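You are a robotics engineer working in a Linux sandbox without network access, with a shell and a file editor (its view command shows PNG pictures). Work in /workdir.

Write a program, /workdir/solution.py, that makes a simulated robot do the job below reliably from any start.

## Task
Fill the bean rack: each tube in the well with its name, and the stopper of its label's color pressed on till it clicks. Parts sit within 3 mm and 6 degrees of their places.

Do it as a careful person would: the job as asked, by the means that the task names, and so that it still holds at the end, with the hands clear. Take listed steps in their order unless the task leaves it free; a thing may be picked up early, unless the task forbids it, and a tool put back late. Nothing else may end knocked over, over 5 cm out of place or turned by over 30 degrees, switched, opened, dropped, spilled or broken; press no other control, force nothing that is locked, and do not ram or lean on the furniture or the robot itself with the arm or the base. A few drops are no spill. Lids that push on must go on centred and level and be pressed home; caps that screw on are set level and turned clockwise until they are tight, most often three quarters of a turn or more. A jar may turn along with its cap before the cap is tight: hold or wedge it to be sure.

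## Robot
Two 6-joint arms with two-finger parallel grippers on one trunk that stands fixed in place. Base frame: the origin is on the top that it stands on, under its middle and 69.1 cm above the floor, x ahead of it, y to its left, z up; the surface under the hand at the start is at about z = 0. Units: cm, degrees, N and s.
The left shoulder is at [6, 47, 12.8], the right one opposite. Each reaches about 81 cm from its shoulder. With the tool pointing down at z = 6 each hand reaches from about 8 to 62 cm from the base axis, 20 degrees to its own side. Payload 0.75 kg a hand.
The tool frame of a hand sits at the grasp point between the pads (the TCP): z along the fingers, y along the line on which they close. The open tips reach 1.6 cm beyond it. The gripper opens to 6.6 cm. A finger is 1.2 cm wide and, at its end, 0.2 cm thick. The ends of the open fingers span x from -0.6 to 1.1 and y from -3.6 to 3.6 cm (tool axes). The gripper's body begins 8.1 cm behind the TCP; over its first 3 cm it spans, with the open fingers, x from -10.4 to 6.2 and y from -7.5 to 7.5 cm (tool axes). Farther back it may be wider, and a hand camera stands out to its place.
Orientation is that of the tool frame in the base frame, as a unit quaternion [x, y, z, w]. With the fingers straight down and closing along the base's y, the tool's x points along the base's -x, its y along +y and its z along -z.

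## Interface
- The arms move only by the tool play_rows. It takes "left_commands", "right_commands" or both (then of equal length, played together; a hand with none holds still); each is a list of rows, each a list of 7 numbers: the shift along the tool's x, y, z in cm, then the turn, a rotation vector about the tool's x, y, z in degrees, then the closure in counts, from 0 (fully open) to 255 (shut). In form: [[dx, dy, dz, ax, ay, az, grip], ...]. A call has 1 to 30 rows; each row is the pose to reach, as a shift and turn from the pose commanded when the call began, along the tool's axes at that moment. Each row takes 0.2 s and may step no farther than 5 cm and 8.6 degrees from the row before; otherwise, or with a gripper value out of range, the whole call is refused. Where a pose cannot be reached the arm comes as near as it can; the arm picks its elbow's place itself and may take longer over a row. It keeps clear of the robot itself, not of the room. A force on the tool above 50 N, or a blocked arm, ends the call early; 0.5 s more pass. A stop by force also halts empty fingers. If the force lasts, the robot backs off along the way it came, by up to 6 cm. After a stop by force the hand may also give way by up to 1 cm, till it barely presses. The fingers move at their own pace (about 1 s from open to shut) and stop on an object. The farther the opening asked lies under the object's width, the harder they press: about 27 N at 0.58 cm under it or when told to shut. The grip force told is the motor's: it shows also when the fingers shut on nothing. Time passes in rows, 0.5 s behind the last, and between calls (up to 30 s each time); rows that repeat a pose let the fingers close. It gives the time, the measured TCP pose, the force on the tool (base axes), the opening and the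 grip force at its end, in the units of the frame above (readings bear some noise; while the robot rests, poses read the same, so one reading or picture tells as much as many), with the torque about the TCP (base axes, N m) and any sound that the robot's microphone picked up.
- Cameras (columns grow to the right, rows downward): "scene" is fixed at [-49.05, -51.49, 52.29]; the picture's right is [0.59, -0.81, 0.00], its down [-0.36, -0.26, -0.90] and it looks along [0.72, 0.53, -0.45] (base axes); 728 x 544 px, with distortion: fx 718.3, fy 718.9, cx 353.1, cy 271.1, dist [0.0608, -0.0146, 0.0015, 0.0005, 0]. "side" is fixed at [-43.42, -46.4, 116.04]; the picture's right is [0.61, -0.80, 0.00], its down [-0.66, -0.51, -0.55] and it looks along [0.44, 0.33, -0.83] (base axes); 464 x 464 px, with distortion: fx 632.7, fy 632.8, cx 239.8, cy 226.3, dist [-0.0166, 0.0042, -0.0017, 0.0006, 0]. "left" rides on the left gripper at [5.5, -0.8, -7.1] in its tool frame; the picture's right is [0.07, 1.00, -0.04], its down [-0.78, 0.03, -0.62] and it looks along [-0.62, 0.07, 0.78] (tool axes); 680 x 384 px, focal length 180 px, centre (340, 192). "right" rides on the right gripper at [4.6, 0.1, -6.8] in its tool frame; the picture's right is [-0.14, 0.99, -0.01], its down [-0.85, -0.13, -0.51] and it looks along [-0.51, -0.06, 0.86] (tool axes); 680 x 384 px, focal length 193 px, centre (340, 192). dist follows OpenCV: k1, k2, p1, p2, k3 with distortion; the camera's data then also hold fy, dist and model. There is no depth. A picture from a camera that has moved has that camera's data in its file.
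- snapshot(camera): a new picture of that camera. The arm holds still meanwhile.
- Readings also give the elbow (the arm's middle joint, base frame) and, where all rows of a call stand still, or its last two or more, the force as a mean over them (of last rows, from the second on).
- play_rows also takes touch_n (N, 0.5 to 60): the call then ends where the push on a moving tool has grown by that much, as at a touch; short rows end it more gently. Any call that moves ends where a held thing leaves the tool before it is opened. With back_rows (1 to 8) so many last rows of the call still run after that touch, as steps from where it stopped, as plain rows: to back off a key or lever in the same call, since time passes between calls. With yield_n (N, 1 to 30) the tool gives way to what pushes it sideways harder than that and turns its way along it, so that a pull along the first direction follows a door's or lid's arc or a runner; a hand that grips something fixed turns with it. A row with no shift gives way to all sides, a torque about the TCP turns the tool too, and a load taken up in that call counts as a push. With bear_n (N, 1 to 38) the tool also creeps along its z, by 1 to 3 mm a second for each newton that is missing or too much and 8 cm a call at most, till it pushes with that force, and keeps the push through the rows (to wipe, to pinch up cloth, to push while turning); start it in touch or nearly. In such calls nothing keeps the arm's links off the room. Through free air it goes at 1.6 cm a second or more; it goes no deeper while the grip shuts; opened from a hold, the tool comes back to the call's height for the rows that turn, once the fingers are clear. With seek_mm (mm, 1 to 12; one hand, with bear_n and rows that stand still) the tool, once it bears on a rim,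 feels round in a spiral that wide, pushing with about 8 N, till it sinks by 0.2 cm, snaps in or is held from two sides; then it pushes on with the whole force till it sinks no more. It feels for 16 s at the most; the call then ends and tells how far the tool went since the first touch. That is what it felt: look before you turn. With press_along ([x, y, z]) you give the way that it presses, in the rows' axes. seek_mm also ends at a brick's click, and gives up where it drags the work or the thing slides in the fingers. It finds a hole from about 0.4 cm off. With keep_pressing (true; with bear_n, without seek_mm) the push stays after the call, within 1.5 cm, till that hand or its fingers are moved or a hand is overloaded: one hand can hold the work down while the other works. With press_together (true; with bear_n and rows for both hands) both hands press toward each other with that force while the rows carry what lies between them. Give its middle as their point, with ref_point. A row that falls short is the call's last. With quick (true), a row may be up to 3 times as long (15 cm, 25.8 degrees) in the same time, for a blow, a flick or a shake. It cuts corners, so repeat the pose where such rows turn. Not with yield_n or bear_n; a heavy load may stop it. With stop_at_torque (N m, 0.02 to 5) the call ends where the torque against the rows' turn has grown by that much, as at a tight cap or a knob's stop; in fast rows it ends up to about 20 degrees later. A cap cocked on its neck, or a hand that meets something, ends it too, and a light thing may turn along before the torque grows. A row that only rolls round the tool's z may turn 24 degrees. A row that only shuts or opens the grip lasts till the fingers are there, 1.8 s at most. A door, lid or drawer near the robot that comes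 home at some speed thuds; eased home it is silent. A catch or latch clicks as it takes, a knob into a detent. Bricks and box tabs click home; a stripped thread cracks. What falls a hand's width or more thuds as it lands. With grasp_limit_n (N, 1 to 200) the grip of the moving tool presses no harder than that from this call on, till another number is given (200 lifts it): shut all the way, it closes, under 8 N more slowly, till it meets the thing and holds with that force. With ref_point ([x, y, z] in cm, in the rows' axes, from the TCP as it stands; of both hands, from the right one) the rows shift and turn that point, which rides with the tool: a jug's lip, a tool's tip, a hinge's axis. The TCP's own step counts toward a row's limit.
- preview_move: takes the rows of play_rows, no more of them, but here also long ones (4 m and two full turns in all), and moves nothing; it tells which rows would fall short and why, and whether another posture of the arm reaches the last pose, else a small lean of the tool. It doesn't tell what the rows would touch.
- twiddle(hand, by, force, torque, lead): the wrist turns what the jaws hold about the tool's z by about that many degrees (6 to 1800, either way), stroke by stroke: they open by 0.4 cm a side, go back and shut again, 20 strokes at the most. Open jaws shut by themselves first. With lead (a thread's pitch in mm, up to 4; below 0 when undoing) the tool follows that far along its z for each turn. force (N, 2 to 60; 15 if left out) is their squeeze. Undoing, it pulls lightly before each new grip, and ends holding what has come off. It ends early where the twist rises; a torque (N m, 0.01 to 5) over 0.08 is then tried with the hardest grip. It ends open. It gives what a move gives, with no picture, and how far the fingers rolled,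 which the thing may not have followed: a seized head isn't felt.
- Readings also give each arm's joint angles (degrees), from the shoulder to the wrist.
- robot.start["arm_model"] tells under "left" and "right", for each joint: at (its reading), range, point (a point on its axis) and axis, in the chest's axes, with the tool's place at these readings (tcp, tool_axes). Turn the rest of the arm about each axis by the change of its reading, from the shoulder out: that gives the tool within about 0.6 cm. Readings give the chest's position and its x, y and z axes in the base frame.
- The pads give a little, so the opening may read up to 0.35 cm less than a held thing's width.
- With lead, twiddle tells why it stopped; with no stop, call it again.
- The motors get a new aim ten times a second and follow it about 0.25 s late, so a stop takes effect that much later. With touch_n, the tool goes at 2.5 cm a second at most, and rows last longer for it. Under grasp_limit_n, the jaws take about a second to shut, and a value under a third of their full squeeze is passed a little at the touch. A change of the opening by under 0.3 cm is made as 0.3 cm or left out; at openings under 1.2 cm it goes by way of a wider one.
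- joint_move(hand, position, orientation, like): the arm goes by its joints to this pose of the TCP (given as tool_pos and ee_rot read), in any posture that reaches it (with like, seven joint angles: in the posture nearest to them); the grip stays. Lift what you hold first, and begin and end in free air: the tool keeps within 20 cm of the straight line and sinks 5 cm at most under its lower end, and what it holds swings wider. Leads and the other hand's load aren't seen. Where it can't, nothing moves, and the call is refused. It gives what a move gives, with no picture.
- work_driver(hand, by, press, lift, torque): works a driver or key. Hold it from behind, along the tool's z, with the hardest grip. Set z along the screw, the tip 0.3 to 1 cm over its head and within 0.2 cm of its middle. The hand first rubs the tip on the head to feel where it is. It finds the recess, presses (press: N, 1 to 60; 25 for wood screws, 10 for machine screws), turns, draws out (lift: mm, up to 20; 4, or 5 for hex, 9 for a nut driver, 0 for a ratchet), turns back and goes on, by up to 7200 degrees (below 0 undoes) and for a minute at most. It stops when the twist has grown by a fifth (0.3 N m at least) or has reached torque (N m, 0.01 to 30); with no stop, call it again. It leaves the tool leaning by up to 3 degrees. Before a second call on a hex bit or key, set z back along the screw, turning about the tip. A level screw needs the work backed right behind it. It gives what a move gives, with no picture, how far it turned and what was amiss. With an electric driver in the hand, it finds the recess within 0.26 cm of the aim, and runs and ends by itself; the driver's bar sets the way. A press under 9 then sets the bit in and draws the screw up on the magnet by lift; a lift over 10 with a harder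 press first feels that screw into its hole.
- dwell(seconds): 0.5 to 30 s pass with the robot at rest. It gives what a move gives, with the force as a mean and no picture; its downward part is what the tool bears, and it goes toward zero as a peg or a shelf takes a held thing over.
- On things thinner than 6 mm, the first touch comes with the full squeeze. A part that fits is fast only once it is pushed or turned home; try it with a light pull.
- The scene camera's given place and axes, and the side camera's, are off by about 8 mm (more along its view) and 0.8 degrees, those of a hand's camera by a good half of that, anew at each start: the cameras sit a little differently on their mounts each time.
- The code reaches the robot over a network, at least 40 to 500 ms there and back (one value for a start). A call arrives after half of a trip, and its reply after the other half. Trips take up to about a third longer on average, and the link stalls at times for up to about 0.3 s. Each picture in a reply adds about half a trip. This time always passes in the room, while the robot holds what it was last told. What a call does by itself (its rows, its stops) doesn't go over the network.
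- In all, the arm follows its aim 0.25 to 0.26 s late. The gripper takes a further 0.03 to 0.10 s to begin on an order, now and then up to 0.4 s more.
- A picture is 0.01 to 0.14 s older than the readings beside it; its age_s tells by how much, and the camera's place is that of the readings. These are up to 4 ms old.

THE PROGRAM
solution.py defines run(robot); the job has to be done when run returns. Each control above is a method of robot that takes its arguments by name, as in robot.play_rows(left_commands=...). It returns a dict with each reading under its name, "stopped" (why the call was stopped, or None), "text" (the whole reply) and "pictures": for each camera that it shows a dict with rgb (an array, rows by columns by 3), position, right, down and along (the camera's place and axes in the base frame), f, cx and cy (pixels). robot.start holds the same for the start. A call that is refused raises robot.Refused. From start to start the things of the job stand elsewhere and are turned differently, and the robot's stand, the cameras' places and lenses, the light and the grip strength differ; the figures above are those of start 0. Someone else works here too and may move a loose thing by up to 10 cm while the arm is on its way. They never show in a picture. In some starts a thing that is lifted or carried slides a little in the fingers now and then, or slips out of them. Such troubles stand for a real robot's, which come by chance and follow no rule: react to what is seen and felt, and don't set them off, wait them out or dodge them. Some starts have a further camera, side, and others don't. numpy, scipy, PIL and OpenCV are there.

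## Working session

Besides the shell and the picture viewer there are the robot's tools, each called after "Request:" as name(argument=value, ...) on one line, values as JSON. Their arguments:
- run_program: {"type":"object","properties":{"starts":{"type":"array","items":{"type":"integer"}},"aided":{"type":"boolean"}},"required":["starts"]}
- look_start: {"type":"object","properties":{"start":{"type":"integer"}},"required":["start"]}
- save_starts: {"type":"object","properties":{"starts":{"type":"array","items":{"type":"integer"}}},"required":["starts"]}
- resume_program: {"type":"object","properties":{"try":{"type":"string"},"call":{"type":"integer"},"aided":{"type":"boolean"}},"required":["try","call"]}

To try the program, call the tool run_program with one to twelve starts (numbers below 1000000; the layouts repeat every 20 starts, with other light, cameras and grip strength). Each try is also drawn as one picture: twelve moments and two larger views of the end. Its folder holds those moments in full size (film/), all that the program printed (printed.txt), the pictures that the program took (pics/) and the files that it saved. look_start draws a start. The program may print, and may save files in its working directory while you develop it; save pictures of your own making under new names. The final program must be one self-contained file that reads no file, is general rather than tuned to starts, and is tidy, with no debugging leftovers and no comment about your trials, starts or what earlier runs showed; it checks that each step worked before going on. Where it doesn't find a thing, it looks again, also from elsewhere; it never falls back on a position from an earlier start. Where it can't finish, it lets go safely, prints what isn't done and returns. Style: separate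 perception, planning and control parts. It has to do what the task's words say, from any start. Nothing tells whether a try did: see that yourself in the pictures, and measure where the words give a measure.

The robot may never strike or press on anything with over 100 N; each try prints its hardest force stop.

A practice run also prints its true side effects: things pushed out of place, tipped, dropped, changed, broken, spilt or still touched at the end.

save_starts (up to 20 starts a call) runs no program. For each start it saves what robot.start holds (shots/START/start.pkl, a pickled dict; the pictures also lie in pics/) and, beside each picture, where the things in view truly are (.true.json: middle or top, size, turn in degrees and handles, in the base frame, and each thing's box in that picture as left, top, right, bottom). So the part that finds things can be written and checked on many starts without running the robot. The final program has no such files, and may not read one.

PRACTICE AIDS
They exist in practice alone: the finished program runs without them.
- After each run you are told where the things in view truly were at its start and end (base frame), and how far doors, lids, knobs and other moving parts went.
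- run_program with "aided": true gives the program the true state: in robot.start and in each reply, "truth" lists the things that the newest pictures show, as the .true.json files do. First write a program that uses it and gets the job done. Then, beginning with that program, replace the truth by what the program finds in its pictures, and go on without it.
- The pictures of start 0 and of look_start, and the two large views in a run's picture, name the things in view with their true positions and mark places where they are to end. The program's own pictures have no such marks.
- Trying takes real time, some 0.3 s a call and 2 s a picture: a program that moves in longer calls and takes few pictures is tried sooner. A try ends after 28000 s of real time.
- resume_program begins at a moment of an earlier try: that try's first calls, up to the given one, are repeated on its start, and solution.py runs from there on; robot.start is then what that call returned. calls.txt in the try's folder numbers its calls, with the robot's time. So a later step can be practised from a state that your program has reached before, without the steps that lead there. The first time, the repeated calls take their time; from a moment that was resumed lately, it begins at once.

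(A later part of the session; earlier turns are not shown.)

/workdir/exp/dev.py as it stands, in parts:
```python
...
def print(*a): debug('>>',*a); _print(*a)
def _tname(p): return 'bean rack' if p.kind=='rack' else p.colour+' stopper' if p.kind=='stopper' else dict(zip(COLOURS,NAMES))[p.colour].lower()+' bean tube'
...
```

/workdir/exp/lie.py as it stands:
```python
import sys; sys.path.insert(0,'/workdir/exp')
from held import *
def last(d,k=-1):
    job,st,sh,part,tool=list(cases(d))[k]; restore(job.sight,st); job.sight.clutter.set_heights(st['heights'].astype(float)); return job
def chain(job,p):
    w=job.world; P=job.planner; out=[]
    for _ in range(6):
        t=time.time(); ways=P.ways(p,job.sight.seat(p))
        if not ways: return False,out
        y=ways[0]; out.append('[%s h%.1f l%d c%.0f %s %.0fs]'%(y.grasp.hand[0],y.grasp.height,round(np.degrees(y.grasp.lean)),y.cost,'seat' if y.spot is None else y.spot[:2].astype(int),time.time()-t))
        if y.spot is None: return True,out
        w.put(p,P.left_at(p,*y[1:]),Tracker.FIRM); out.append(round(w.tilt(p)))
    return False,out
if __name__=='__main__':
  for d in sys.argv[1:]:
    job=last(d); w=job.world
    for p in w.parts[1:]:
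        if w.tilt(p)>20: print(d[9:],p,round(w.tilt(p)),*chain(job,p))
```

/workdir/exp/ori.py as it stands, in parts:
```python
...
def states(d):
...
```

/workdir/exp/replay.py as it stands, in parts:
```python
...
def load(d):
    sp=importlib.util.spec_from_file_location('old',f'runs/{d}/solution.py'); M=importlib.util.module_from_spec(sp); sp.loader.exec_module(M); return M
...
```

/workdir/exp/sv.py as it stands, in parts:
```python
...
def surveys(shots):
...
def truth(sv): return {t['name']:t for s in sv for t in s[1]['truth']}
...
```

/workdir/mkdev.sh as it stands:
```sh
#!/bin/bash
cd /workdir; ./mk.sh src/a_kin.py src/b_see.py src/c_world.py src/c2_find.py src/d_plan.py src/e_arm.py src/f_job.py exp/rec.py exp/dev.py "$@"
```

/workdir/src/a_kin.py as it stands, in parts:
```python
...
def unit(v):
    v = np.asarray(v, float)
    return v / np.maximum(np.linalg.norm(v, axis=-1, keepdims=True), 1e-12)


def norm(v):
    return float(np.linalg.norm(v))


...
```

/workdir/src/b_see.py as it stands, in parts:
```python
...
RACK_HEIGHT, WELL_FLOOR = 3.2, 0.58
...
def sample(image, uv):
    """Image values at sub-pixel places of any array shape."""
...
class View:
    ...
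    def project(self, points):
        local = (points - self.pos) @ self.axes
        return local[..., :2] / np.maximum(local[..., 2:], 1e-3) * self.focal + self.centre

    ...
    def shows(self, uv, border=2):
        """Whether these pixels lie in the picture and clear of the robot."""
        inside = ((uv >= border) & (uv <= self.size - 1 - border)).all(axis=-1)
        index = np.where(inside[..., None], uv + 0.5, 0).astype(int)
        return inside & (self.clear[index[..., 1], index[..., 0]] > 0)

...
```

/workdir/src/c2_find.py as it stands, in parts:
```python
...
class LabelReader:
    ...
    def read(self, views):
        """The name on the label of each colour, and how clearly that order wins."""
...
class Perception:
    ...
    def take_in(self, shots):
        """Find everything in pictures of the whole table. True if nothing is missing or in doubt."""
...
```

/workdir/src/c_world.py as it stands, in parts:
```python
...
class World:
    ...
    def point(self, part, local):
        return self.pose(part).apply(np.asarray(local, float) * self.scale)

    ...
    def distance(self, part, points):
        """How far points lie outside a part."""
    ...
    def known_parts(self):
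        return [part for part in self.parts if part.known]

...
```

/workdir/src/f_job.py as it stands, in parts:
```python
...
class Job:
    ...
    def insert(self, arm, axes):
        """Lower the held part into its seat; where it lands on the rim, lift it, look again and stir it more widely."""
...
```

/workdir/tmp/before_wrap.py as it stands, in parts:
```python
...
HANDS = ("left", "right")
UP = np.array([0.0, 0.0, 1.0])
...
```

```bash
cd /workdir && cp solution.py tmp/final_014.py && cp -r src tmp/src_v4 && ./mkdev.sh && cat exp/dev.py | head -60; cat exp/drop.py
```

```text
2315 solution.py
import time, traceback
np.set_printoptions(precision=2,suppress=True,linewidth=170)
_D=[]
def debug(*a): _D.append(' '.join(map(str,a)))
_print=print
def print(*a): debug('>>',*a); _print(*a)
def _tname(p): return 'bean rack' if p.kind=='rack' else p.colour+' stopper' if p.kind=='stopper' else dict(zip(COLOURS,NAMES))[p.colour].lower()+' bean tube'
def _report(s,arm,wanted,missed):
    T={t['name']:t for n,k,r in s.link.robot.log[-2:] for t in r.get('truth') or []}; o=[]
    for p in wanted+[arm.part]*bool(arm.part):
        t=T.get(_tname(p)); f=[m for m in s.sight.tracker.found if m.view.name in HANDS]
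        o+=[p.kind,'%d/%d'%s.world.support(f,p)]+([s.world.point(p,[0,0,p.height/2])-t['centre']]+(['tilt %.0f|%s'%(s.world.tilt(p),t.get('tilt'))] if p.kind!='rack' else []) if t else [])
    debug('   look',len(s.link.robot.log)-1,*o,'gone' if missed else '',*missed)
Job.report=_report
_run=run
def run(robot):
    _ROB[0]=robot=Rec(robot); t=time.time()
    try: _run(robot)
    except Exception: debug(traceback.format_exc()); raise
    finally: robot.save(); debug('real',round(time.time()-t),'cpu',round(time.process_time())); open('debug.txt','w').write('\n'.join(_D)+'\n')
_take=Perception.take_in
def _take_in(s,shots):
    n=len(_D); ok=_take(s,shots); w=s.world; T=_ROB[0] and {t['name']:t for _,k,r in _ROB[0].log[-34:] for t in r.get('truth') or []}
    if T and w.rack.known and 'bean rack' in T:
        off=w.point(w.rack,[0,0,RACK_HEIGHT/2])-T['bean rack']['centre']; odd=[]
        for p in w.parts[1:]:
            t=T.get(_tname(p))
            if p.hold: continue
            e=t and p.known and (w.point(p,[0,0,p.height/2])-t['centre']-off).round(2).tolist()
            if not e or norm(e)>.5 or t['tilt']>5 or w.tilt(p)>5: odd.append(str(p)); debug('   odd',p,'err',e,'tilt',round(w.tilt(p)),t and (t['centre'],t['tilt']))
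        _D[n:]=[l for l in _D[n:] if 'find' not in l or any(o in l for o in odd)]
    return ok
Perception.take_in=_take_in
_ROB=[None]
_insert=Job.insert
def _drop_insert(s,arm,axes):
    n=s.__dict__.setdefault('_n',collections.Counter()); p=arm.part; n[p.kind]+=1
    rng=s.__dict__.setdefault('_rng',np.random.default_rng(int(abs(s.link.robot.start['left_tool_pos'][0])*1000+s.link.robot.start['pictures']['scene']['f']*10)))
    when=s.__dict__.setdefault('_when',{'tube':rng.integers(1,5),'stopper':rng.integers(1,5)})
    if n[p.kind]==when[p.kind]:
        depth=RACK_HEIGHT-WELL_FLOOR if p.kind=='tube' else PLUG_DEPTH
        over=s.holding_at(p,s.sight.seat(p)[0],axes).raised(depth+2)
        legs=s.planner.route(arm.hand,arm.pose,s.planner.climb(arm.hand,over,over.pos[2]+3)[-1],s.planner.outline(arm.opening,p))
        k=int(rng.uniform(0.15,0.85)*sum(map(len,legs)))+1; cut=[]
        for l in legs:
            if k>0: cut.append(l[:k])
            k-=len(l)
        arm.follow(cut,stride=2.5); debug('DROP',p,arm.pose.apply(p.hold.pos))
        side=rng.normal(size=3)*[1.5,1.5,0]; arm.opening_asked=FULL_OPENING
        leg=s.planner.line(arm.hand,arm.pose,arm.pose.shifted(side+UP)); arm.follow([leg],stride=2.5)
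        arm.open_to(0.0); s.check_hold(arm)
    return _insert(s,arm,axes)
Job.insert=_drop_insert
```

Request:
run_program(starts=[107], aided=true)

```text
start 107: the program ran to its end; ended at 523 s after 311 calls; force stops 0; side effects: none; picture: runs/015_start107/film.png
truly, at the start (base frame, cm): peru bean tube middle [34.1, 23.7, 3.7], turned 80.0 degrees; decaf bean tube middle [41.1, 4.8, 3.7], turned 36.0 degrees; kenya bean tube middle [45.7, -18.1, 3.7], turned -156.0 degrees; java bean tube middle [15.5, -30.5, 3.7], turned 82.0 degrees; green stopper middle [19.9, -19.0, 0.4], turned -76.0 degrees; yellow stopper middle [34.3, 11.6, 0.4], turned 130.0 degrees; red stopper middle [43.9, -5.8, 0.4], turned 129.0 degrees; blue stopper middle [18.9, 4.6, 0.4], turned 64.0 degrees; bean rack middle [30.9, -9.0, 0.8], turned -94.0 degrees; scrap tray middle [39.4, 33.2, 0.2], turned -108.0 degrees; dish soap middle [63.8, -2.3, 10.4], turned 22.0 degrees; white pail middle [40.6, -44.3, 7.0], turned 68.0 degrees; red seal middle [35.1, 46.1, 0.0], turned 64.0 degrees
truly, at the end (base frame, cm): peru bean tube middle [33.2, 0.3, 4.3], turned 78.0 degrees; decaf bean tube middle [32.7, -6.1, 4.3], turned -36.0 degrees; kenya bean tube middle [32.2, -12.2, 4.3], turned -108.0 degrees; java bean tube middle [31.7, -18.6, 4.3], turned 71.0 degrees; green stopper middle [33.2, 0.3, 9.3], turned 9.0 degrees; yellow stopper middle [32.7, -6.1, 9.3], turned 103.0 degrees; red stopper middle [32.2, -12.2, 9.3], turned -151.0 degrees; blue stopper middle [31.7, -18.6, 9.3], turned 6.0 degrees; white pail middle [40.6, -44.3, 7.0], turned 68.0 degrees; red seal middle [35.1, 46.1, 0.0], turned 64.0 degrees; scrap tray middle [39.4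, 33.2, 0.2], turned -108.0 degrees; cracked seal middle [42.0, 50.4, 0.0], turned 124.0 degrees; tap leaflet middle [61.0, 53.8, 12.3], turned -91.0 degrees
The bean rack is filled.
```

```bash
cd /workdir && sed -n 60,135p runs/014_start107/calls.txt | awk '{printf "%s:%s:%s  ", $1,$2,substr($4,1,4)}'; echo; grep -n "slide\|>>" runs/015_start107/debug.txt
```

```text
60:126.6:play  61:126.8:snap  62:127.1:snap  63:130.2:play  64:130.4:snap  65:132.1:play  66:132.3:snap  67:134.6:play  68:135.8:play  69:136.9:play  70:137.1:snap  71:139.3:play  72:141.2:play  73:141.6:snap  74:144.2:play  75:146.5:play  76:148.3:play  77:151.8:play  78:155.4:play  79:155.6:snap  80:158.1:play  81:158.3:snap  82:160.9:play  83:161.2:snap  84:165.8:play  85:166.0:snap  86:168.9:play  87:169.1:snap  88:173.2:play  89:173.4:snap  90:175.9:play  91:176.1:snap  92:179.7:play  93:179.9:snap  94:182.4:play  95:182.6:snap  96:185.2:play  97:185.4:snap  98:189.9:play  99:190.1:snap  100:192.9:play  101:193.1:snap  102:197.2:play  103:197.4:snap  104:199.9:play  105:200.1:snap  106:200.4:snap  107:200.7:snap  108:222.5:play  109:222.7:snap  110:225.5:play  111:225.7:snap  112:228.6:play  113:228.8:snap  114:231.8:play  115:232.0:snap  116:237.1:play  117:237.3:snap  118:244.2:play  119:244.3:snap  120:248.2:play  121:248.4:snap  122:251.4:play  123:251.6:snap  124:254.5:play  125:254.7:snap  126:257.6:play  127:257.8:snap  128:260.8:play  129:261.0:snap  130:266.2:play  131:266.4:snap  132:273.2:play  133:273.4:snap  134:277.2:play  135:277.5:snap  
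56:   slide? 0.0 0.67 [0.01 0.02 2.72]
140:>> The bean rack is filled.
```

Request:
resume_program(try="014_start107", call=77, aided=true)

```text
start 107: the program ran to its end; ended at 923 s after 359 calls; force stops 0; side effects: none; picture: runs/016_start107/film.png
truly, at the start (base frame, cm): peru bean tube middle [34.1, 23.7, 3.7], turned 80.0 degrees; decaf bean tube middle [41.1, 4.8, 3.7], turned 36.0 degrees; kenya bean tube middle [45.7, -18.1, 3.7], turned -156.0 degrees; java bean tube middle [15.5, -30.5, 3.7], turned 82.0 degrees; green stopper middle [19.9, -19.0, 0.4], turned -76.0 degrees; yellow stopper middle [34.3, 11.6, 0.4], turned 130.0 degrees; red stopper middle [43.9, -5.8, 0.4], turned 129.0 degrees; blue stopper middle [18.9, 4.6, 0.4], turned 64.0 degrees; bean rack middle [30.9, -9.0, 0.8], turned -94.0 degrees; scrap tray middle [39.4, 33.2, 0.2], turned -108.0 degrees; dish soap middle [63.8, -2.3, 10.4], turned 22.0 degrees; white pail middle [40.6, -44.3, 7.0], turned 68.0 degrees; red seal middle [35.1, 46.1, 0.0], turned 64.0 degrees
truly, at the end (base frame, cm): peru bean tube middle [33.1, 0.4, 4.3], turned 74.0 degrees; decaf bean tube middle [32.6, -6.0, 4.3], turned -23.0 degrees; kenya bean tube middle [49.5, -25.6, 1.0], turned -153.0 degrees; java bean tube middle [31.8, -18.6, 4.3], turned 71.0 degrees; green stopper middle [33.1, 0.4, 9.3], turned 10.0 degrees; yellow stopper middle [32.6, -6.0, 9.3], turned 98.0 degrees; red stopper middle [43.9, -5.8, 0.4], turned 129.0 degrees; blue stopper middle [31.8, -18.6, 9.3], turned -24.0 degrees; white pail middle [40.6, -44.3, 7.0], turned 68.0 degrees; red seal middle [35.1, 46.1, 0.0], turned 64.0 degrees; scrap tray middle [39.4, 33.2, 0.2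], turned -108.0 degrees; cracked seal middle [42.0, 50.4, 0.0], turned 124.0 degrees; tap leaflet middle [61.0, 53.8, 12.3], turned -91.0 degrees
Setback: nothing that is left to do can be seen and reached.
Setback: nothing that is left to do can be seen and reached.
Setback: nothing that is left to do can be seen and reached.
Setback: nothing that is left to do can be seen and reached.
Not done: red tube, red stopper
```

```bash
cd /workdir && export OPENBLAS_NUM_THREADS=1; grep -n "odd\|find red tube\|>>" runs/016_start107/debug.txt; timeout 550 python exp/replay.py 016_start107; timeout 100 python exp/lie.py 016_start107
```

```text
2:   find red tube [0.05 0.03 0.01 0.   0.   0.   0.   0.   0.   0.07 0.08 0.07 0.08 0.05 0.05] (array([58.3,  1.3,  1.3]), array([ 0.67, -0.75,  0.  ]))
6:   find red tube [0.07 0.03 0.01 0.   0.01 0.   0.   0.   0.   0.09 0.1  0.09 0.08] (array([58.2,  1.5,  1.1]), array([ 0.68, -0.73,  0.  ]))
10:   odd red tube err False tilt 90 ([49.5, -25.6, 1.0], 90)
11:   odd green tube err [-0.52, 0.13, -0.03] tilt 0 ([34.1, 23.7, 3.7], 0)
12:   find red tube [0.07 0.02 0.01 0.01 0.01 0.02 0.   0.   0.1  0.09 0.11 0.08] (array([64.7, -5.8,  1.1]), array([-0.63,  0.77, -0.  ]))
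16:   odd red tube err False tilt 60 ([49.5, -25.6, 1.0], 90)
17:   odd green tube err [-0.53, 0.14, -0.04] tilt 0 ([34.1, 23.7, 3.7], 0)
94:>> Setback: nothing that is left to do can be seen and reached.
95:   find red tube [0.05 0.   0.   0.   0.   0.01 0.03 0.   0.   0.09 0.11 0.12 0.08 0.   0.  ] (array([63.9, -6.6,  1.1]), array([-0.42,  0.91, -0.  ]))
99:   odd red tube err False tilt 137 ([49.5, -25.6, 1.0], 90)
100:   find red tube [0.07 0.   0.   0.   0.   0.02 0.01 0.   0.   0.1  0.09 0.1  0.09] (array([64.7, -5.8,  1.1]), array([-0.61,  0.79, -0.  ]))
102:   odd red tube err False tilt 90 ([49.5, -25.6, 1.0], 90)
103:>> Setback: nothing that is left to do can be seen and reached.
104:   find red tube [0.09 0.   0.   0.   0.   0.01 0.   0.   0.08 0.1  0.11 0.11 0.12 0.08] (array([64. , -6.4,  1.1]), array([-0.44,  0.9 , -0.  ]))
108:   odd red tube err False tilt 90 ([49.5, -25.6, 1.0], 90)
109:   find red tube [0.08 0.   0.   0.   0.   0.01 0.01 0.   0.   0.1  0.09] (array([64.3, -6.1,  1.1]), array([-0.52,  0.85, -0.01]))
111:   odd red tube err False tilt 90 ([49.5, -25.6, 1.0], 90)
112:>> Setback: nothing that is left to do can be seen and reached.
113:   find red tube [0.08 0.   0.   0.   0.   0.   0.01 0.   0.   0.09 0.11 0.13 0.1 ] (array([63.9, -6.6,  1.1]), array([-0.4 ,  0.92, -0.  ]))
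117:   odd red tube err False tilt 90 ([49.5, -25.6, 1.0], 90)
118:   find red tube [0.07 0.   0.   0.   0.   0.02 0.02 0.   0.   0.1  0.1  0.12 0.1  0.1  0.11] (array([63.1, -6.8,  1.1]), array([-0.22,  0.97, -0.  ]))
120:   odd red tube err False tilt 90 ([49.5, -25.6, 1.0], 90)
121:>> Setback: nothing that is left to do can be seen and reached.
122:>> Not done: red tube, red stopper
Setback: nothing that is left to do can be seen and reached.
Setback: nothing that is left to do can be seen and reached.
Setback: nothing that is left to do can be seen and reached.
Setback: nothing that is left to do can be seen and reached.
Not done: red tube, red stopper
016_start107 35 359 360
107 red tube 60 False []
```

```bash
cd /workdir && cat exp/mc.py; cat exp/held.py | head -40; cat src/a_kin.py
```

```text
import sys; sys.path.insert(0,'/workdir/exp')
from lie import *
mode=sys.argv[1]; rng=np.random.default_rng(1); N=collections.Counter()
for d in sys.argv[2:]:
    job,st,*_=next(cases(d)); w=job.world; C=job.sight.clutter
    restore(job.sight,st); C.set_heights(st['heights'].astype(float))
    for p in w.parts[1:]*(3 if mode=='move' else 1):
        restore(job.sight,st)
        if not all(q.known for q in w.parts): break
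        if p.kind=='stopper':
            for t in w.tubes.values(): w.put(t,Pose(job.sight.seat(t)[0],np.eye(3)),Tracker.FIRM)
        p0=w.pose(p).pos
        for _ in range(100):
            a=rng.uniform(0,7); way=np.array([np.cos(a),np.sin(a),0])
            spot=p0+rng.uniform(3,10)*way if mode=='move' else p0+rng.uniform(0,.8)*(job.sight.seat(p)[0]-p0)*[1,1,0]+rng.uniform(0,7)*way
            a=rng.uniform(0,7); tilt=0 if mode=='move' else rng.choice(list(RESTS[p.kind])[1:])
            pose=w.resting(p,spot,rot([0,0,a])@rot([0,np.radians(tilt),0])@UP); core=pose.apply(np.linspace(0,p.height*UP,5))
            gap=min([w.distance(o,core).min() for o in w.parts if o is not p]+[C.distance(core).min(),np.hypot(*core[:,:2].T).min()-5.2])-p.radius
            if gap>(1.5 if mode=='move' else .3): break
        w.put(p,pose,Tracker.FIRM); ok,out=chain(job,p); N[p.kind,ok]+=1
        if not ok: print(d,p,tilt,spot.round(),'gap %.1f clutter %.1f'%(gap,C.distance(core).min()-p.radius),*out,flush=True)
print(N)
import sys; sys.path.insert(0,'/workdir/exp')
from sv import *
def restore(s,st):
    w=s.world; w.mean,w.cov,w.prior=st['mean'].copy(),st['cov'].copy(),st['prior'].copy(); s.eyes.shift=st['shift']; s.wells,s.names=st['wells'],st['names']; s.calibrated=True
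    for p,(b,k,h) in zip(w.parts,st['parts']): p.base,p.known,p.hold=b,k,h and Pose(*h)
def cases(d):
    log,shots=lazyrun('runs/'+d); job=Job(R0(log[0][2])); by={(c,p['i']):(c,p,r) for c,p,r in shots}
    for st,keys,held,tool in pickle.load(open(f'tmp/st/{d}.pkl','rb')):
        yield job,st,[by[k] for k in keys],held and job.world.parts[held],Pose(*tool)
if __name__=='__main__':
  drop=float(sys.argv[1]); rng=np.random.default_rng(0); n=bad=0
  for d in sys.argv[2:]:
    for job,st,sh,part,tool in cases(d):
        if not part: continue
        s=job.sight; w=s.world; restore(s,st); h0=part.hold
        if drop: part.hold=part.hold.shifted(tool.axes[2]*rng.uniform(0.5,1)*drop*(1 if part.kind=='tube' else .5))
        S._D.clear(); seen,gone=s.follow(sh,part,tool); T=truth(sh); E=errs(w,T)
        if str(part) not in E or 'rack' not in E: continue
        e=E[str(part)]-E['rack']; dt=w.tilt(part)-(T[S._tname(part)].get('tilt') or 0); n+=1
        sl=[l.strip() for l in S._D if 'slide' in l]; b=norm(e)>0.5 or abs(dt)>4; bad+=b
        if b or (sl and not drop): print(d,sh[0][1]['i'],part,'BAD' if b else '',part in seen,e,round(dt),sl)
  print(n,bad)
import collections
import functools
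import itertools
import math

import cv2
import numpy as np
from scipy import linalg, ndimage, optimize
from scipy.spatial.transform import Rotation

HANDS = ("left", "right")
UP = np.array([0.0, 0.0, 1.0])
debug = print  # DEV2


# =============================================================================
# Geometry
# =============================================================================

def unit(v):
    v = np.asarray(v, float)
    return v / np.maximum(np.linalg.norm(v, axis=-1, keepdims=True), 1e-12)


def norm(v):
    return float(np.linalg.norm(v))


def rot(vec):
    """Rotation matrix of a rotation vector (radians)."""
    return cv2.Rodrigues(np.asarray(vec, float).reshape(3, 1))[0]


def rotvec(matrix):
    return Rotation.from_matrix(matrix).as_rotvec()


def wrap(angle):
    return (angle + math.pi) % (2 * math.pi) - math.pi


def tilt_of(axis):
    """Degrees between a unit vector and straight up."""
    return math.degrees(math.acos(np.clip(axis[2], -1, 1)))


def tool_axes(heading, lean):
    """Tool axes with a level closing line; the fingers lean from straight down toward the heading."""
    c, s, cl, sl = math.cos(heading), math.sin(heading), math.cos(lean), math.sin(lean)
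    return np.array([[-cl * c, -s, sl * c], [-cl * s, c, sl * s], [-sl, 0.0, -cl]])


def turn_onto(a, b):
    """The least rotation that lays unit vector a on b."""
    axis = np.cross(a, b)
    return rot((unit(axis) if norm(axis) > 1e-9 else np.roll(a, 1)) * math.atan2(norm(axis), a @ b))


class Pose(collections.namedtuple("Pose", "pos axes")):
    """A frame: its origin and, as columns, its axes."""

    def __matmul__(self, other):
        return Pose(self.apply(other.pos), self.axes @ other.axes)

    def apply(self, points):
        return self.pos + points @ self.axes.T

    def inverse(self):
        return Pose(-self.pos @ self.axes, self.axes.T)

    def shifted(self, shift):
        return Pose(self.pos + shift, self.axes)

    def raised(self, height):
        return self.shifted(height * UP)

    def toward(self, other, share):
        return Pose(self.pos + share * (other.pos - self.pos),
                    self.axes @ rot(share * rotvec(self.axes.T @ other.axes)))


def stacked(poses):
    return Pose(*map(np.array, zip(*poses)))


class Kinematics:
    """One arm: waist, shoulder, elbow and a spherical wrist. Angles are in radians; arguments may be stacks."""

    MOVING = [0, 1, 3, 4, 5, 6]

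    def __init__(self, model, chest):
        self.limits = np.radians(model["range"])[self.MOVING]
        tool = Rotation.from_matrix(np.transpose(model["tool_axes"])).as_matrix()
        self.set_joints(np.array(model["tcp"]) + chest, tool,
                        np.array(model["point"])[self.MOVING] + chest, unit(np.array(model["axis"])[self.MOVING]))
        tcp, tool, points, axes = self.chain(-np.radians(model["at"])[self.MOVING])
        points[2:, :2] = tcp[:2] = points[2, 0], points[1, 1]
        self.set_joints(tcp, np.round(tool), points, np.round(axes))
        self.shoulder, upper = points[1], points[2] - points[1]
        self.upper, self.upper_bend = norm(upper), math.atan2(upper[0], upper[2])
        self.fore, self.hand = norm(points[4] - points[2]), norm(tcp - points[4])

    def set_joints(self, tcp, tool, points, axes):
        self.links, self.tool, self.axes = np.diff(np.vstack([np.zeros(3), points, tcp]), axis=0), tool, axes
        self.crosses = np.cross(np.eye(3), axes[:, None])

    def turns(self, q):
        angles, crosses = q[..., None, None], self.crosses[:q.shape[-1]]
        return np.eye(3) + np.sin(angles) * crosses + (1 - np.cos(angles)) * (crosses @ crosses)

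    def chain(self, q):
        """TCP, tool axes, and a point and the axis of each joint."""
        turns, turn, place = self.turns(q), np.eye(3), self.links[0]
        points, axes = np.empty(q.shape + (3,)), np.empty(q.shape + (3,))
        for i in range(6):
            turn = turn @ turns[..., i, :, :]
            points[..., i, :], axes[..., i, :] = place, turn @ self.axes[i]
            place = place + turn @ self.links[i + 1]
        return place, turn @ self.tool, points, axes

    def forward(self, q):
        return Pose(*self.chain(q)[:2])

    def jacobian(self, q):
        """Shift (cm) and turn of the tool for each joint's turn, in base axes."""
        tcp, _, points, axes = self.chain(q)
        return np.vstack([np.cross(axes, tcp - points).T, axes.T])

    def levers(self, q):
        """The lever (cm) with which the hand's weight turns each joint."""
        tcp, _, points, axes = self.chain(q)
        weight = (0.75 * points[..., 4, :] + 0.25 * tcp)[..., None, :] - points
        return weight[..., 0] * axes[..., 1] - weight[..., 1] * axes[..., 0]

    def inverse(self, pos, axes):
        """Elbow-up joint angles for a tool pose; not a number where it is out of reach."""
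        dx, dy, dz = np.moveaxis(pos - self.hand * axes[..., 2] - self.shoulder, -1, 0)
        out, signs = np.hypot(dx, dy), self.axes.sum(axis=1)
        cosine = (out * out + dz * dz - self.upper ** 2 - self.fore ** 2) / (2 * self.upper * self.fore)
        bend = np.arccos(np.where(abs(cosine) < 1, cosine, np.nan))
        upper = np.arctan2(out, dz) - np.arctan2(self.fore * np.sin(bend), self.upper + self.fore * cosine)
        arm = np.stack([np.arctan2(dy, dx), upper - self.upper_bend, bend + self.upper_bend], -1) * signs[:3]
        waist, shoulder, elbow = np.moveaxis(self.turns(arm), -3, 0)
        rest = np.moveaxis((waist @ shoulder @ elbow).swapaxes(-1, -2) @ axes @ self.tool.T, (-2, -1), (0, 1))
        wrist = [np.arctan2(rest[1, 2], rest[0, 2]), np.arccos(np.clip(rest[2, 2], -1, 1)),
                 np.arctan2(rest[2, 1], -rest[2, 0])]
        return np.concatenate([arm, np.stack(wrist, -1) * signs[3:]], -1)


def read_pose(reading, hand):
    return Pose(np.array(reading[hand + "_tool_pos"], float), Rotation.from_quat(reading[hand + "_ee_rot"]).as_matrix())


def read_joints(reading, hand):
    return np.radians(reading[hand + "_joint angles"])[Kinematics.MOVING]
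```

```bash
cd /workdir && cat exp/ori.py; cat exp/sv.py; sed -n 265,300p src/c2_find.py; grep -n "def probes" -A32 src/c_world.py src/b_see.py; grep -n "def tint" -A22 src/b_see.py
```

```text
import sys; sys.path.insert(0,'/workdir/exp')
from held import *
def states(d):
    C=list(cases(d)); job=C[0][0]; s=job.sight; log,shots=lazyrun('runs/'+d)
    for k,sv in enumerate(surveys(shots)):
        i0=min(x[1]['i'] for x in sv); before=[c for c in C if c[2][0][1]['i']<i0]
        if len(sv)<6 or (k and not before): continue
        if before:
            _,st,sh,part,tool=before[-1]; restore(s,st); s.follow(sh,part,tool)
            if part and sv[0][2][sh[0][0]+'_opening']>5: part.hold=None; part.known=False
        yield job,k,sv
if __name__=='__main__':
 for d in sys.argv[1:]:
  done=set()
  for job,k,sv in states(d):
    s=job.sight; w=s.world; T=truth(sv)
    key=lambda p:(p.colour,T[S._tname(p)]['tilt'],round(T[S._tname(p)]['centre'][0]))
    odd=[p for p in w.stoppers.values() if S._tname(p) in T and T[S._tname(p)]['tilt']>5 and not p.hold and key(p) not in done]
    if not odd: continue
    s.take_in(sv); views=[s.eyes.view(*x) for x in sv]; F=PartFinder(w)
    for p in w.stoppers.values():
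        if not p.known or p.hold: continue
        done.add(key(p)); keep=w.pose(p); mid=w.point(p,p.middle*UP); t=time.time(); R={}
        for tilt,n in ((0,1),(53,6),(90,8),(180,1),(30,6)):
            for turn in np.arange(n)*2*np.pi/n:
                g=w.around(p,mid,rot([0,0,turn])@rot([0,np.radians(tilt),0])@UP)
                r=(g,[.6]*3+[.2]*3) if tilt==30 else F.at_rest(p,g)
                if r:
                    v,po=F.rate(views,p,*r); R.setdefault(tilt,[]).append((round(v,2),round(tilt_of(po.axes[:,2]))))
        print(d[9:],k,p.colour,'true',T[S._tname(p)]['tilt'],'z',T[S._tname(p)]['centre'][2],{a:max(b) if a==30 else max(b)[0] for a,b in R.items()},'%.1fs'%(time.time()-t),flush=True)
        w.put(p,keep,Tracker.FIRM)
import sys,time; sys.path.insert(0,'/workdir')
from lib0 import *
import solution as S
from solution import *
from builtins import print
class Lazy(dict):
    def __missing__(s,k):
        if k=='rgb': return cv2.imread(s['file'])[...,::-1].copy()
        raise KeyError(k)
def lazyrun(d):
    log=pickle.load(open(d+'/log.pkl','rb')); fs={}
    for f in sorted(glob.glob(d+'/pics/*.png'),key=lambda f:int(f.split('/')[-1].split('_')[0])): fs.setdefault(f.split('_')[-1][:-4],[]).append(f)
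    shots=[]
    for i,(n,k,r) in enumerate(log):
        if 'left_opening' in r: last=r
        for c,p in list((r.get('pictures') or {}).items()):
            if not fs.get(c): return log,shots
            p=r['pictures'][c]=Lazy(p); p['file']=fs[c].pop(0); p['i']=i; p['truth']=r.get('truth') or []
            if n!='start': shots.append((c,p,last))
    return log,shots
def surveys(shots):
    out=[];cur=[]
    for k,s in enumerate(shots):
        if s[0] in HANDS:
            if s[2][s[0]+'_tool_pos'][2]>27: cur.append(s)
            else: cur=[]
        elif cur:
            fx=[s]+[x for x in shots[k+1:k+2] if x[0] not in HANDS]
            out.append(fx+cur); cur=[]
    return out
def truth(sv): return {t['name']:t for s in sv for t in s[1]['truth']}
class R0:
    Refused=ValueError
    def __init__(s,st): s.start=st
def errs(w,T):
    E={str(p):w.point(p,[0,0,p.height/2])-T[S._tname(p)]['centre'] for p in w.known_parts() if S._tname(p) in T}
    return E
def flush(): print('\n'.join(S._D)); S._D.clear()
def draw(w,v,found=(),sc=1):
    im=cv2.resize(v.sharp,None,fx=sc,fy=sc,interpolation=cv2.INTER_CUBIC); w.aim(v)
    for p in w.known_parts():
        pos,axes=w.pose(p)
        for sort,(l,d) in model_edges(p.kind,(v.pos-pos)@axes/w.scale).items():
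            for uv in v.project(w.point(p,l)):
                u=np.clip((uv+.5)*sc-.5,-99,9999).round().astype(int)
                if 0<=u[0]<im.shape[1] and 0<=u[1]<im.shape[0]: im[u[1],u[0]]=(0,255,255)
    for m in found:
        if m.view is v:
            for uv in m.uv:
                u=((uv+.5)*sc-.5).round().astype(int); im[u[1]:u[1]+2,u[0]:u[0]+2]=(255,0,255)
    return im
        rest = world.resting(part, middle * [1, 1, 0], axis)
        levels = [world.table]
        if world.distance(world.rack, np.r_[middle[:2], world.table + 1.6]) < 0:
            levels = [world.well(0, RACK_HEIGHT)[2]]
        if axis[2] > 0.9:
            sunk = WELL_FLOOR if part.kind == "tube" else RACK_HEIGHT - PLUG_DEPTH
            seats = [world.well(number, sunk) for number in range(len(WELL_ALONG))]
            if part.kind == "stopper":
                seats += [world.well(number, WELL_FLOOR + TUBE_HEIGHT - PLUG_DEPTH)
                          for number in range(len(WELL_ALONG))]
                seats += [world.mouth(tube, PLUG_DEPTH) for tube in world.tubes.values() if tube.known]
            levels += [seat[2] for seat in seats if norm((seat - middle)[:2]) < 0.7]
        apparent = (middle - rest.apply(part.middle * world.scale[2] * UP))[2]
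        level = min(levels, key=lambda level: abs(level - apparent))
        if abs(level - apparent) > 1.2 or rest.axes[:, 2] @ axis < 0.9:
            return None
        return rest.raised(level), [1, 1, 0.04, 0.005, 0.005, 0.001 if abs(axis[2]) > 0.9 else 0.2]

    def has_room(self, part, pose):
        """Whether a part with this pose keeps out of the table and the other tubes and stoppers."""
        world = self.world
        core = pose.apply(np.linspace(1.2 * UP, (part.height - 1.2) * UP, 5) * world.scale)
        others = [other for other in world.known_parts() if other.colour]
        apart = all(world.distance(other, core).min() > -0.2 for other in others)
        return apart and core[:, 2].min() > world.table + 0.5

    def rate(self, views, part, pose, spread, trust=0.0):
        """Fit the part from this pose on: how well its colours and edges then show, and the fitted pose."""
        world = self.world
        world.put(part, pose, spread)
        found, _ = world.fit(views, [part], (0.5, 0.25, 0.1))
        met = sum(np.exp(-world.misses(marks) ** 2 / 2).sum() for marks in found)
        expected = world.support(found, part)[1]
        pose = world.pose(part)
        evidence = self.evidence(views, part, world.point(part, [part.middle * UP]), pose.axes[:, 2], trust)[0]
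        world.undo(views)
src/b_see.py:178:def probes(kind, middles, axis, eye):
src/b_see.py-179-    """Points that should show a part's colour, groups of points that should not, and points that should be dark.
src/b_see.py-180-
src/b_see.py-181-    The middles are those of the coloured drum; the last result is its least breadth as seen.
src/b_see.py-182-    """
src/b_see.py-183-    sight = unit(eye - middles)
src/b_see.py-184-    side = unit(np.cross(axis, sight))
src/b_see.py-185-    front = np.cross(side, axis)
src/b_see.py-186-    end_on, side_on = (sight * axis).sum(axis=-1, keepdims=True), (sight * front).sum(axis=-1, keepdims=True)
src/b_see.py-187-    if kind == "stopper":
src/b_see.py-188-        breadth = CAP_RADIUS * abs(end_on) + (CAP_TOP - CAP_LOW) / 2 * side_on
src/b_see.py-189-        frame = np.stack([CAP_RADIUS * side, breadth * np.cross(sight, side), sight], axis=1)
src/b_see.py-190-        inside = arc(0.6, 0, 0, 2 * math.pi, 6)[0]
src/b_see.py-191-        outside = arc(1.45, 0, 0, 2 * math.pi, 8)[0].reshape(2, 2, 2, 3).transpose(1, 0, 2, 3).reshape(2, 4, 3)
src/b_see.py-192-        dark = np.zeros((0, 3))
src/b_see.py-193-    else:
src/b_see.py-194-        breadth = (BAND_HIGH - BAND_LOW) / 2 * side_on
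src/b_see.py-195-        frame = np.stack([front, side, np.broadcast_to(axis, side.shape)], axis=1)
src/b_see.py-196-        inside = np.vstack([arc(BAND_RADIUS, height, -1.2, 1.2, 3)[0] for height in (-0.75, 0, 0.75)])
src/b_see.py-197-        outside = np.array([arc(BAND_RADIUS, height, -1, 1, 2)[0] for height in (-2.3, 2.1)]
src/b_see.py-198-                           + [[[0, -2.6, 0], [0, 2.6, 0]]])
src/b_see.py-199-        dark = np.vstack([arc(BAND_RADIUS, height, -1, 1, 2)[0] for height in (-2.9, -3.7)])
src/b_see.py-200-    groups = [middles[:, None] + points.reshape(-1, 3) @ frame for points in (inside, outside, dark)]
src/b_see.py-201-    return groups, len(outside), 2 * breadth[:, 0]
src/b_see.py-202-
src/b_see.py-203-
src/b_see.py-204-def arc(radius, height, first, last, count):
src/b_see.py-205-    """Points on a level arc, with its directions."""
src/b_see.py-206-    angles = first + (last - first) * (np.arange(count) + 0.5) / count
src/b_see.py-207-    c, s = np.cos(angles), np.sin(angles)
src/b_see.py-208-    return np.c_[radius * c, radius * s, np.full(count, height)], np.c_[-s, c, 0 * c] * np.sign(last - first)
src/b_see.py-209-
src/b_see.py-210-
160:    def tint(self, colour, rgb):
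161-        """How strongly pixels have one of the four colours: 0 not at all, about 1 on a label."""
162-        table_warm, table_rich = hues(self.table)
163-
164-        def strength(warm, rich):
165-            if colour == "red":
166-                return (warm - 0.5 * abs(rich - 0.25) - 0.4) / 0.4
167-            if colour == "yellow":
168-                warmer = (0.15 - abs(warm - table_warm - 0.15)) * np.clip(1 + (rich - table_rich) / 0.15, 0, 1)
169-                on_yellow_table = np.interp(table_rich, [0.4, 0.65], [0, 3.5]) * np.maximum(warmer, -0.03)
170-                return (np.minimum(rich, 1.5) - abs(warm - 0.25) - 0.4 + on_yellow_table) / 0.45
171-            if colour == "green":
172-                return (np.minimum(np.minimum(rich, 0.5 * rich), 0.3) - warm - 0.1) / 0.35
173-            return (0.1 - 0.5 * np.maximum(warm, -0.5) - rich) / 0.35
174-
175-        return np.maximum(strength(*hues(rgb)) - max(0.0, strength(table_warm, table_rich) + 0.1), 0)
176-
177-
178-def probes(kind, middles, axis, eye):
179-    """Points that should show a part's colour, groups of points that should not, and points that should be dark.
180-
181-    The middles are those of the coloured drum; the last result is its least breadth as seen.
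182-    """
```

```bash
cd /workdir && export OPENBLAS_NUM_THREADS=1; ls tmp/st; ls -d runs/013* ; cat > exp/votes.py <<'E'
import sys; sys.path.insert(0,'/workdir/exp')
from ori import *
import os
os.makedirs('tmp/votes',exist_ok=True)
for d in sys.argv[1:]:
    seen=set(); out=[]
    for job,k,sv in states(d):
        s=job.sight; w=s.world; T=truth(sv)
        key=lambda p:(str(p),T[S._tname(p)]['tilt'],round(T[S._tname(p)]['centre'][0]))
        todo=[p for p in w.parts[1:] if S._tname(p) in T and not p.hold and key(p) not in seen and (k==0 or T[S._tname(p)]['tilt']>20)]
        if not todo: continue
        s.take_in(sv); views=[s.eyes.view(*x) for x in sv]
        if 'bean rack' not in T or not w.rack.known: continue
        off=w.point(w.rack,[0,0,RACK_HEIGHT/2])-T['bean rack']['centre']
        for p in todo:
            seen.add(key(p)); t=T[S._tname(p)]; centre=t['centre']+off
            good=p.known and norm(w.point(p,[0,0,p.height/2])-centre)<1
            mid=w.point(p,p.middle*UP) if good else centre
            grid=np.stack(np.meshgrid(np.arange(-10,72,.8),np.arange(-56,56,.8),w.table+np.arange(1.,13,.8)),-1); middles=grid.reshape(-1,3)
            free=np.all([w.distance(o,middles)>.5 for o in w.known_parts() if o is not p],axis=0)
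            votes=np.zeros(len(middles)); n=0*votes
            for view in views:
                tint = np.minimum(view.tint(p.colour, view.rgb[::2, ::2]) / p.vivid, 1).astype(np.float32)
                near = cv2.GaussianBlur(tint, (0, 0), 2) - 0.7 * cv2.blur(tint, (31, 31))
                uv = view.project(middles + (p.kind == "tube") * unit((view.pos - middles) * [1, 1, 0]))
                votes += np.clip(sample(near, uv / 2), 0, p.vivid / 2) * view.shows(uv); n+=view.shows(uv)
            votes*=free; near=np.linalg.norm(middles-mid,axis=1)<(.8 if good else 1.5)
            rank=(votes>votes[near].max()).sum()
            if rank>20 or t['tilt']>20: print(d,k,p,t['tilt'],good,'rank',rank,flush=True)
            out.append(dict(name=f'{d} {k} {p} {t["tilt"]}',votes=votes.reshape(grid.shape[:3]).astype(np.float16),n=n.astype(np.uint8),near=np.flatnonzero(near)))
    pickle.dump(out,open(f'tmp/votes/{d}.pkl','wb'))
E
R=$(ls tmp/st | sed 's/.pkl//' | grep -E "^(012|013|016)"); (timeout 570 python exp/votes.py $(echo "$R" | awk 'NR%2==0') > tmp/v0.txt 2>&1 & timeout 570 python exp/votes.py $(echo "$R" | awk 'NR%2==1' | tac) > tmp/v1.txt 2>&1; wait); cat tmp/v0.txt tmp/v1.txt
```

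```text
010_start1.pkl
010_start10.pkl
010_start11.pkl
010_start12.pkl
010_start13.pkl
010_start14.pkl
010_start15.pkl
010_start2.pkl
010_start5.pkl
010_start7.pkl
010_start8.pkl
010_start9.pkl
011_start10.pkl
011_start12.pkl
011_start16.pkl
011_start17.pkl
011_start18.pkl
011_start19.pkl
011_start2.pkl
011_start21.pkl
011_start22.pkl
011_start29.pkl
011_start33.pkl
011_start8.pkl
012_start18.pkl
012_start22.pkl
012_start23.pkl
012_start24.pkl
012_start26.pkl
012_start27.pkl
012_start30.pkl
012_start31.pkl
012_start34.pkl
012_start35.pkl
012_start36.pkl
012_start37.pkl
013_start22.pkl
016_start107.pkl
runs/013_start20
runs/013_start22
runs/013_start23
runs/013_start24
runs/013_start28
runs/013_start30
runs/013_start31
runs/013_start32
runs/013_start34
runs/013_start38
012_start22 0 yellow tube 0 True rank 78
012_start22 0 green tube 0 True rank 24
012_start22 0 red stopper 0 True rank 26
012_start22 2 red tube 90 True rank 90
012_start24 0 blue tube 0 True rank 27
012_start24 0 yellow tube 0 True rank 412
012_start24 0 red tube 0 True rank 31
012_start24 2 green stopper 53 True rank 0
012_start24 4 green stopper 37 True rank 0
012_start24 5 green stopper 27 True rank 0
012_start27 0 blue tube 0 True rank 348
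012_start27 0 red tube 0 True rank 502
012_start27 1 green tube 90 True rank 14
012_start31 0 green tube 0 True rank 44
012_start31 1 yellow tube 90 True rank 27
012_start35 0 red tube 0 True rank 45
012_start35 1 yellow tube 90 True rank 9
012_start37 0 blue tube 0 True rank 59
012_start37 0 yellow tube 0 True rank 486
012_start37 0 red tube 0 True rank 38
012_start37 0 green tube 0 True rank 50
012_start37 2 yellow stopper 180 True rank 3
013_start22 0 yellow tube 0 True rank 268
013_start22 0 green tube 0 True rank 23
013_start22 0 red stopper 0 True rank 30
013_start22 3 red tube 90 True rank 724
013_start22 4 yellow stopper 180 True rank 1
013_start22 5 yellow stopper 90 True rank 101
012_start36 0 blue tube 0 True rank 40
012_start36 0 yellow tube 0 True rank 28
012_start36 2 green stopper 180 True rank 1
012_start36 3 green stopper 90 True rank 0
012_start34 0 blue tube 0 True rank 33
012_start34 0 green tube 0 True rank 84
012_start34 1 red tube 90 True rank 32
012_start34 2 green stopper 180 True rank 0
012_start30 0 red tube 0 True rank 344
012_start30 1 yellow tube 90 True rank 0
012_start26 0 blue tube 0 True rank 60
012_start26 0 red tube 0 True rank 95
012_start26 1 red stopper 180 True rank 0
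012_start23 0 red tube 0 True rank 324
012_start23 0 green tube 0 True rank 38
012_start23 1 yellow tube 90 False rank 501
012_start23 3 blue stopper 180 True rank 0
012_start18 0 blue tube 0 True rank 54
012_start18 0 yellow tube 0 True rank 30
012_start18 0 red tube 0 True rank 48
```

```bash
cd /workdir && ls -la tmp/votes; ls runs/016_start107/pics | head -20; ls runs/016_start107/pics | wc -l; python - <<'E'
import pickle
log=pickle.load(open('runs/016_start107/log.pkl','rb'))
print(list(log[0][2]['pictures']), [(n,list(r.get('pictures') or {})) for n,k,r in log[:6]])
E
df -h /workdir | tail -1
```

```text
total 78012
drwxr-xr-x 2 agent agent    4096 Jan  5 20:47 .
drwxr-xr-x 8 agent agent    4096 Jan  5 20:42 ..
-rw-r--r-- 1 agent agent 5193002 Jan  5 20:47 012_start18.pkl
-rw-r--r-- 1 agent agent 5842079 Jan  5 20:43 012_start22.pkl
-rw-r--r-- 1 agent agent 6491356 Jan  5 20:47 012_start23.pkl
-rw-r--r-- 1 agent agent 7140288 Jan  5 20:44 012_start24.pkl
-rw-r--r-- 1 agent agent 5842027 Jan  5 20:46 012_start26.pkl
-rw-r--r-- 1 agent agent 5842089 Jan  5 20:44 012_start27.pkl
-rw-r--r-- 1 agent agent 5842106 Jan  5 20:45 012_start30.pkl
-rw-r--r-- 1 agent agent 5842106 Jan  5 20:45 012_start31.pkl
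-rw-r--r-- 1 agent agent 6491202 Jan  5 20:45 012_start34.pkl
-rw-r--r-- 1 agent agent 5842098 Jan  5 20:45 012_start35.pkl
-rw-r--r-- 1 agent agent 6491127 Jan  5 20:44 012_start36.pkl
-rw-r--r-- 1 agent agent 5842102 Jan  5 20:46 012_start37.pkl
-rw-r--r-- 1 agent agent 7140294 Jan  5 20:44 013_start22.pkl
-rw-r--r-- 1 agent agent       5 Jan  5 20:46 016_start107.pkl
097_left.json
097_left.png
099_left.json
099_left.png
102_left.json
102_left.png
104_left.json
104_left.png
106_left.json
106_left.png
109_left.json
109_left.png
111_left.json
111_left.png
113_right.json
113_right.png
115_right.json
115_right.png
118_right.json
118_right.png
294
[] [('start', []), ('play_rows', []), ('snapshot', ['left']), ('play_rows', []), ('snapshot', ['left']), ('play_rows', [])]
/dev/vda        252G  6.7G   75G   9% /
```

```bash
cd /workdir && export OPENBLAS_NUM_THREADS=1; python - <<'E'
s=open('exp/sv.py').read()
s=s.replace("""def surveys(shots):
    out=[];cur=[]
""","""def surveys(shots):
    out=[];cur=[]
    if all(s[0] in HANDS for s in shots): return [shots[:13],shots[-26:-13],shots[-26:]]
""")
open('exp/sv.py','w').write(s)
E
timeout 300 python exp/votes.py 016_start107
cat > exp/nms.py <<'E'
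import pickle,glob,numpy as np
from scipy import ndimage
D=[c for f in sorted(glob.glob('tmp/votes/*.pkl')) for c in pickle.load(open(f,'rb'))]
def rank(v,c): v=v.ravel(); return int((v>v[c['near']].max()).sum())
def peaks(v,size): return v*(v>=ndimage.maximum_filter(v,size))
M={'raw':lambda v:v,
 'dog3':lambda v:v-ndimage.gaussian_filter(v,3,mode='nearest'),
 'dog2':lambda v:v-ndimage.gaussian_filter(v,2,mode='nearest'),
 'dog3*1.5':lambda v:v-1.5*ndimage.gaussian_filter(v,3,mode='nearest'),
 'dog4*1.5':lambda v:v-1.5*ndimage.gaussian_filter(v,4,mode='nearest'),
 'rel7':lambda v:v/(ndimage.maximum_filter(v,7)+.25*v.max()),
 'rel11':lambda v:v/(ndimage.maximum_filter(v,11)+.25*v.max()),
 'rel11.1':lambda v:v/(ndimage.maximum_filter(v,11)+.1*v.max()),
 'rel15':lambda v:v/(ndimage.maximum_filter(v,15)+.25*v.max()),
}
R=np.array([[rank(f(c['votes'].astype(np.float32)),c) for f in M.values()] for c in D])
print(list(M))
for c,r in zip(D,R):
    if r.max()>300: print(c['name'],r)
print((R>400).sum(axis=0),(R>200).sum(axis=0))
E
timeout 250 python exp/nms.py
```

```text
016_start107 0 blue tube 0 True rank 81
016_start107 0 red tube 90 False rank 2599
016_start107 0 red stopper 0 True rank 46
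['raw', 'dog3', 'dog2', 'dog3*1.5', 'dog4*1.5', 'rel7', 'rel11', 'rel11.1', 'rel15']
012_start22 0 yellow tube 0 [ 78  43  64  57  52 451 415 433 412]
012_start23 0 red tube 0 [323  41  48  30  30  70  66  28  66]
012_start23 1 yellow tube 90 [501  54  58  52  56 348 348 325 348]
012_start24 0 yellow tube 0 [412  56  67  52  53 369 465 475 643]
012_start27 0 blue tube 0 [348  75  74  61  67 187 186 164 181]
012_start27 0 red tube 0 [501  61  60  48  50 238 234 176 232]
012_start30 0 red tube 0 [343 114 126  98 105 203 151 135 135]
012_start37 0 yellow tube 0 [486  54  75  55  49 145  52  35  46]
013_start22 0 yellow tube 0 [262  47  69  62  55 392 392 403 392]
013_start22 3 red tube 90 [724 222 210  86 106 680 521 966 490]
016_start107 0 red tube 90 [2599  646  551  297  452  704  564  352  540]
[6 1 1 0 1 3 4 4 4] [10  2  2  1  1  8  7  6  7]
```

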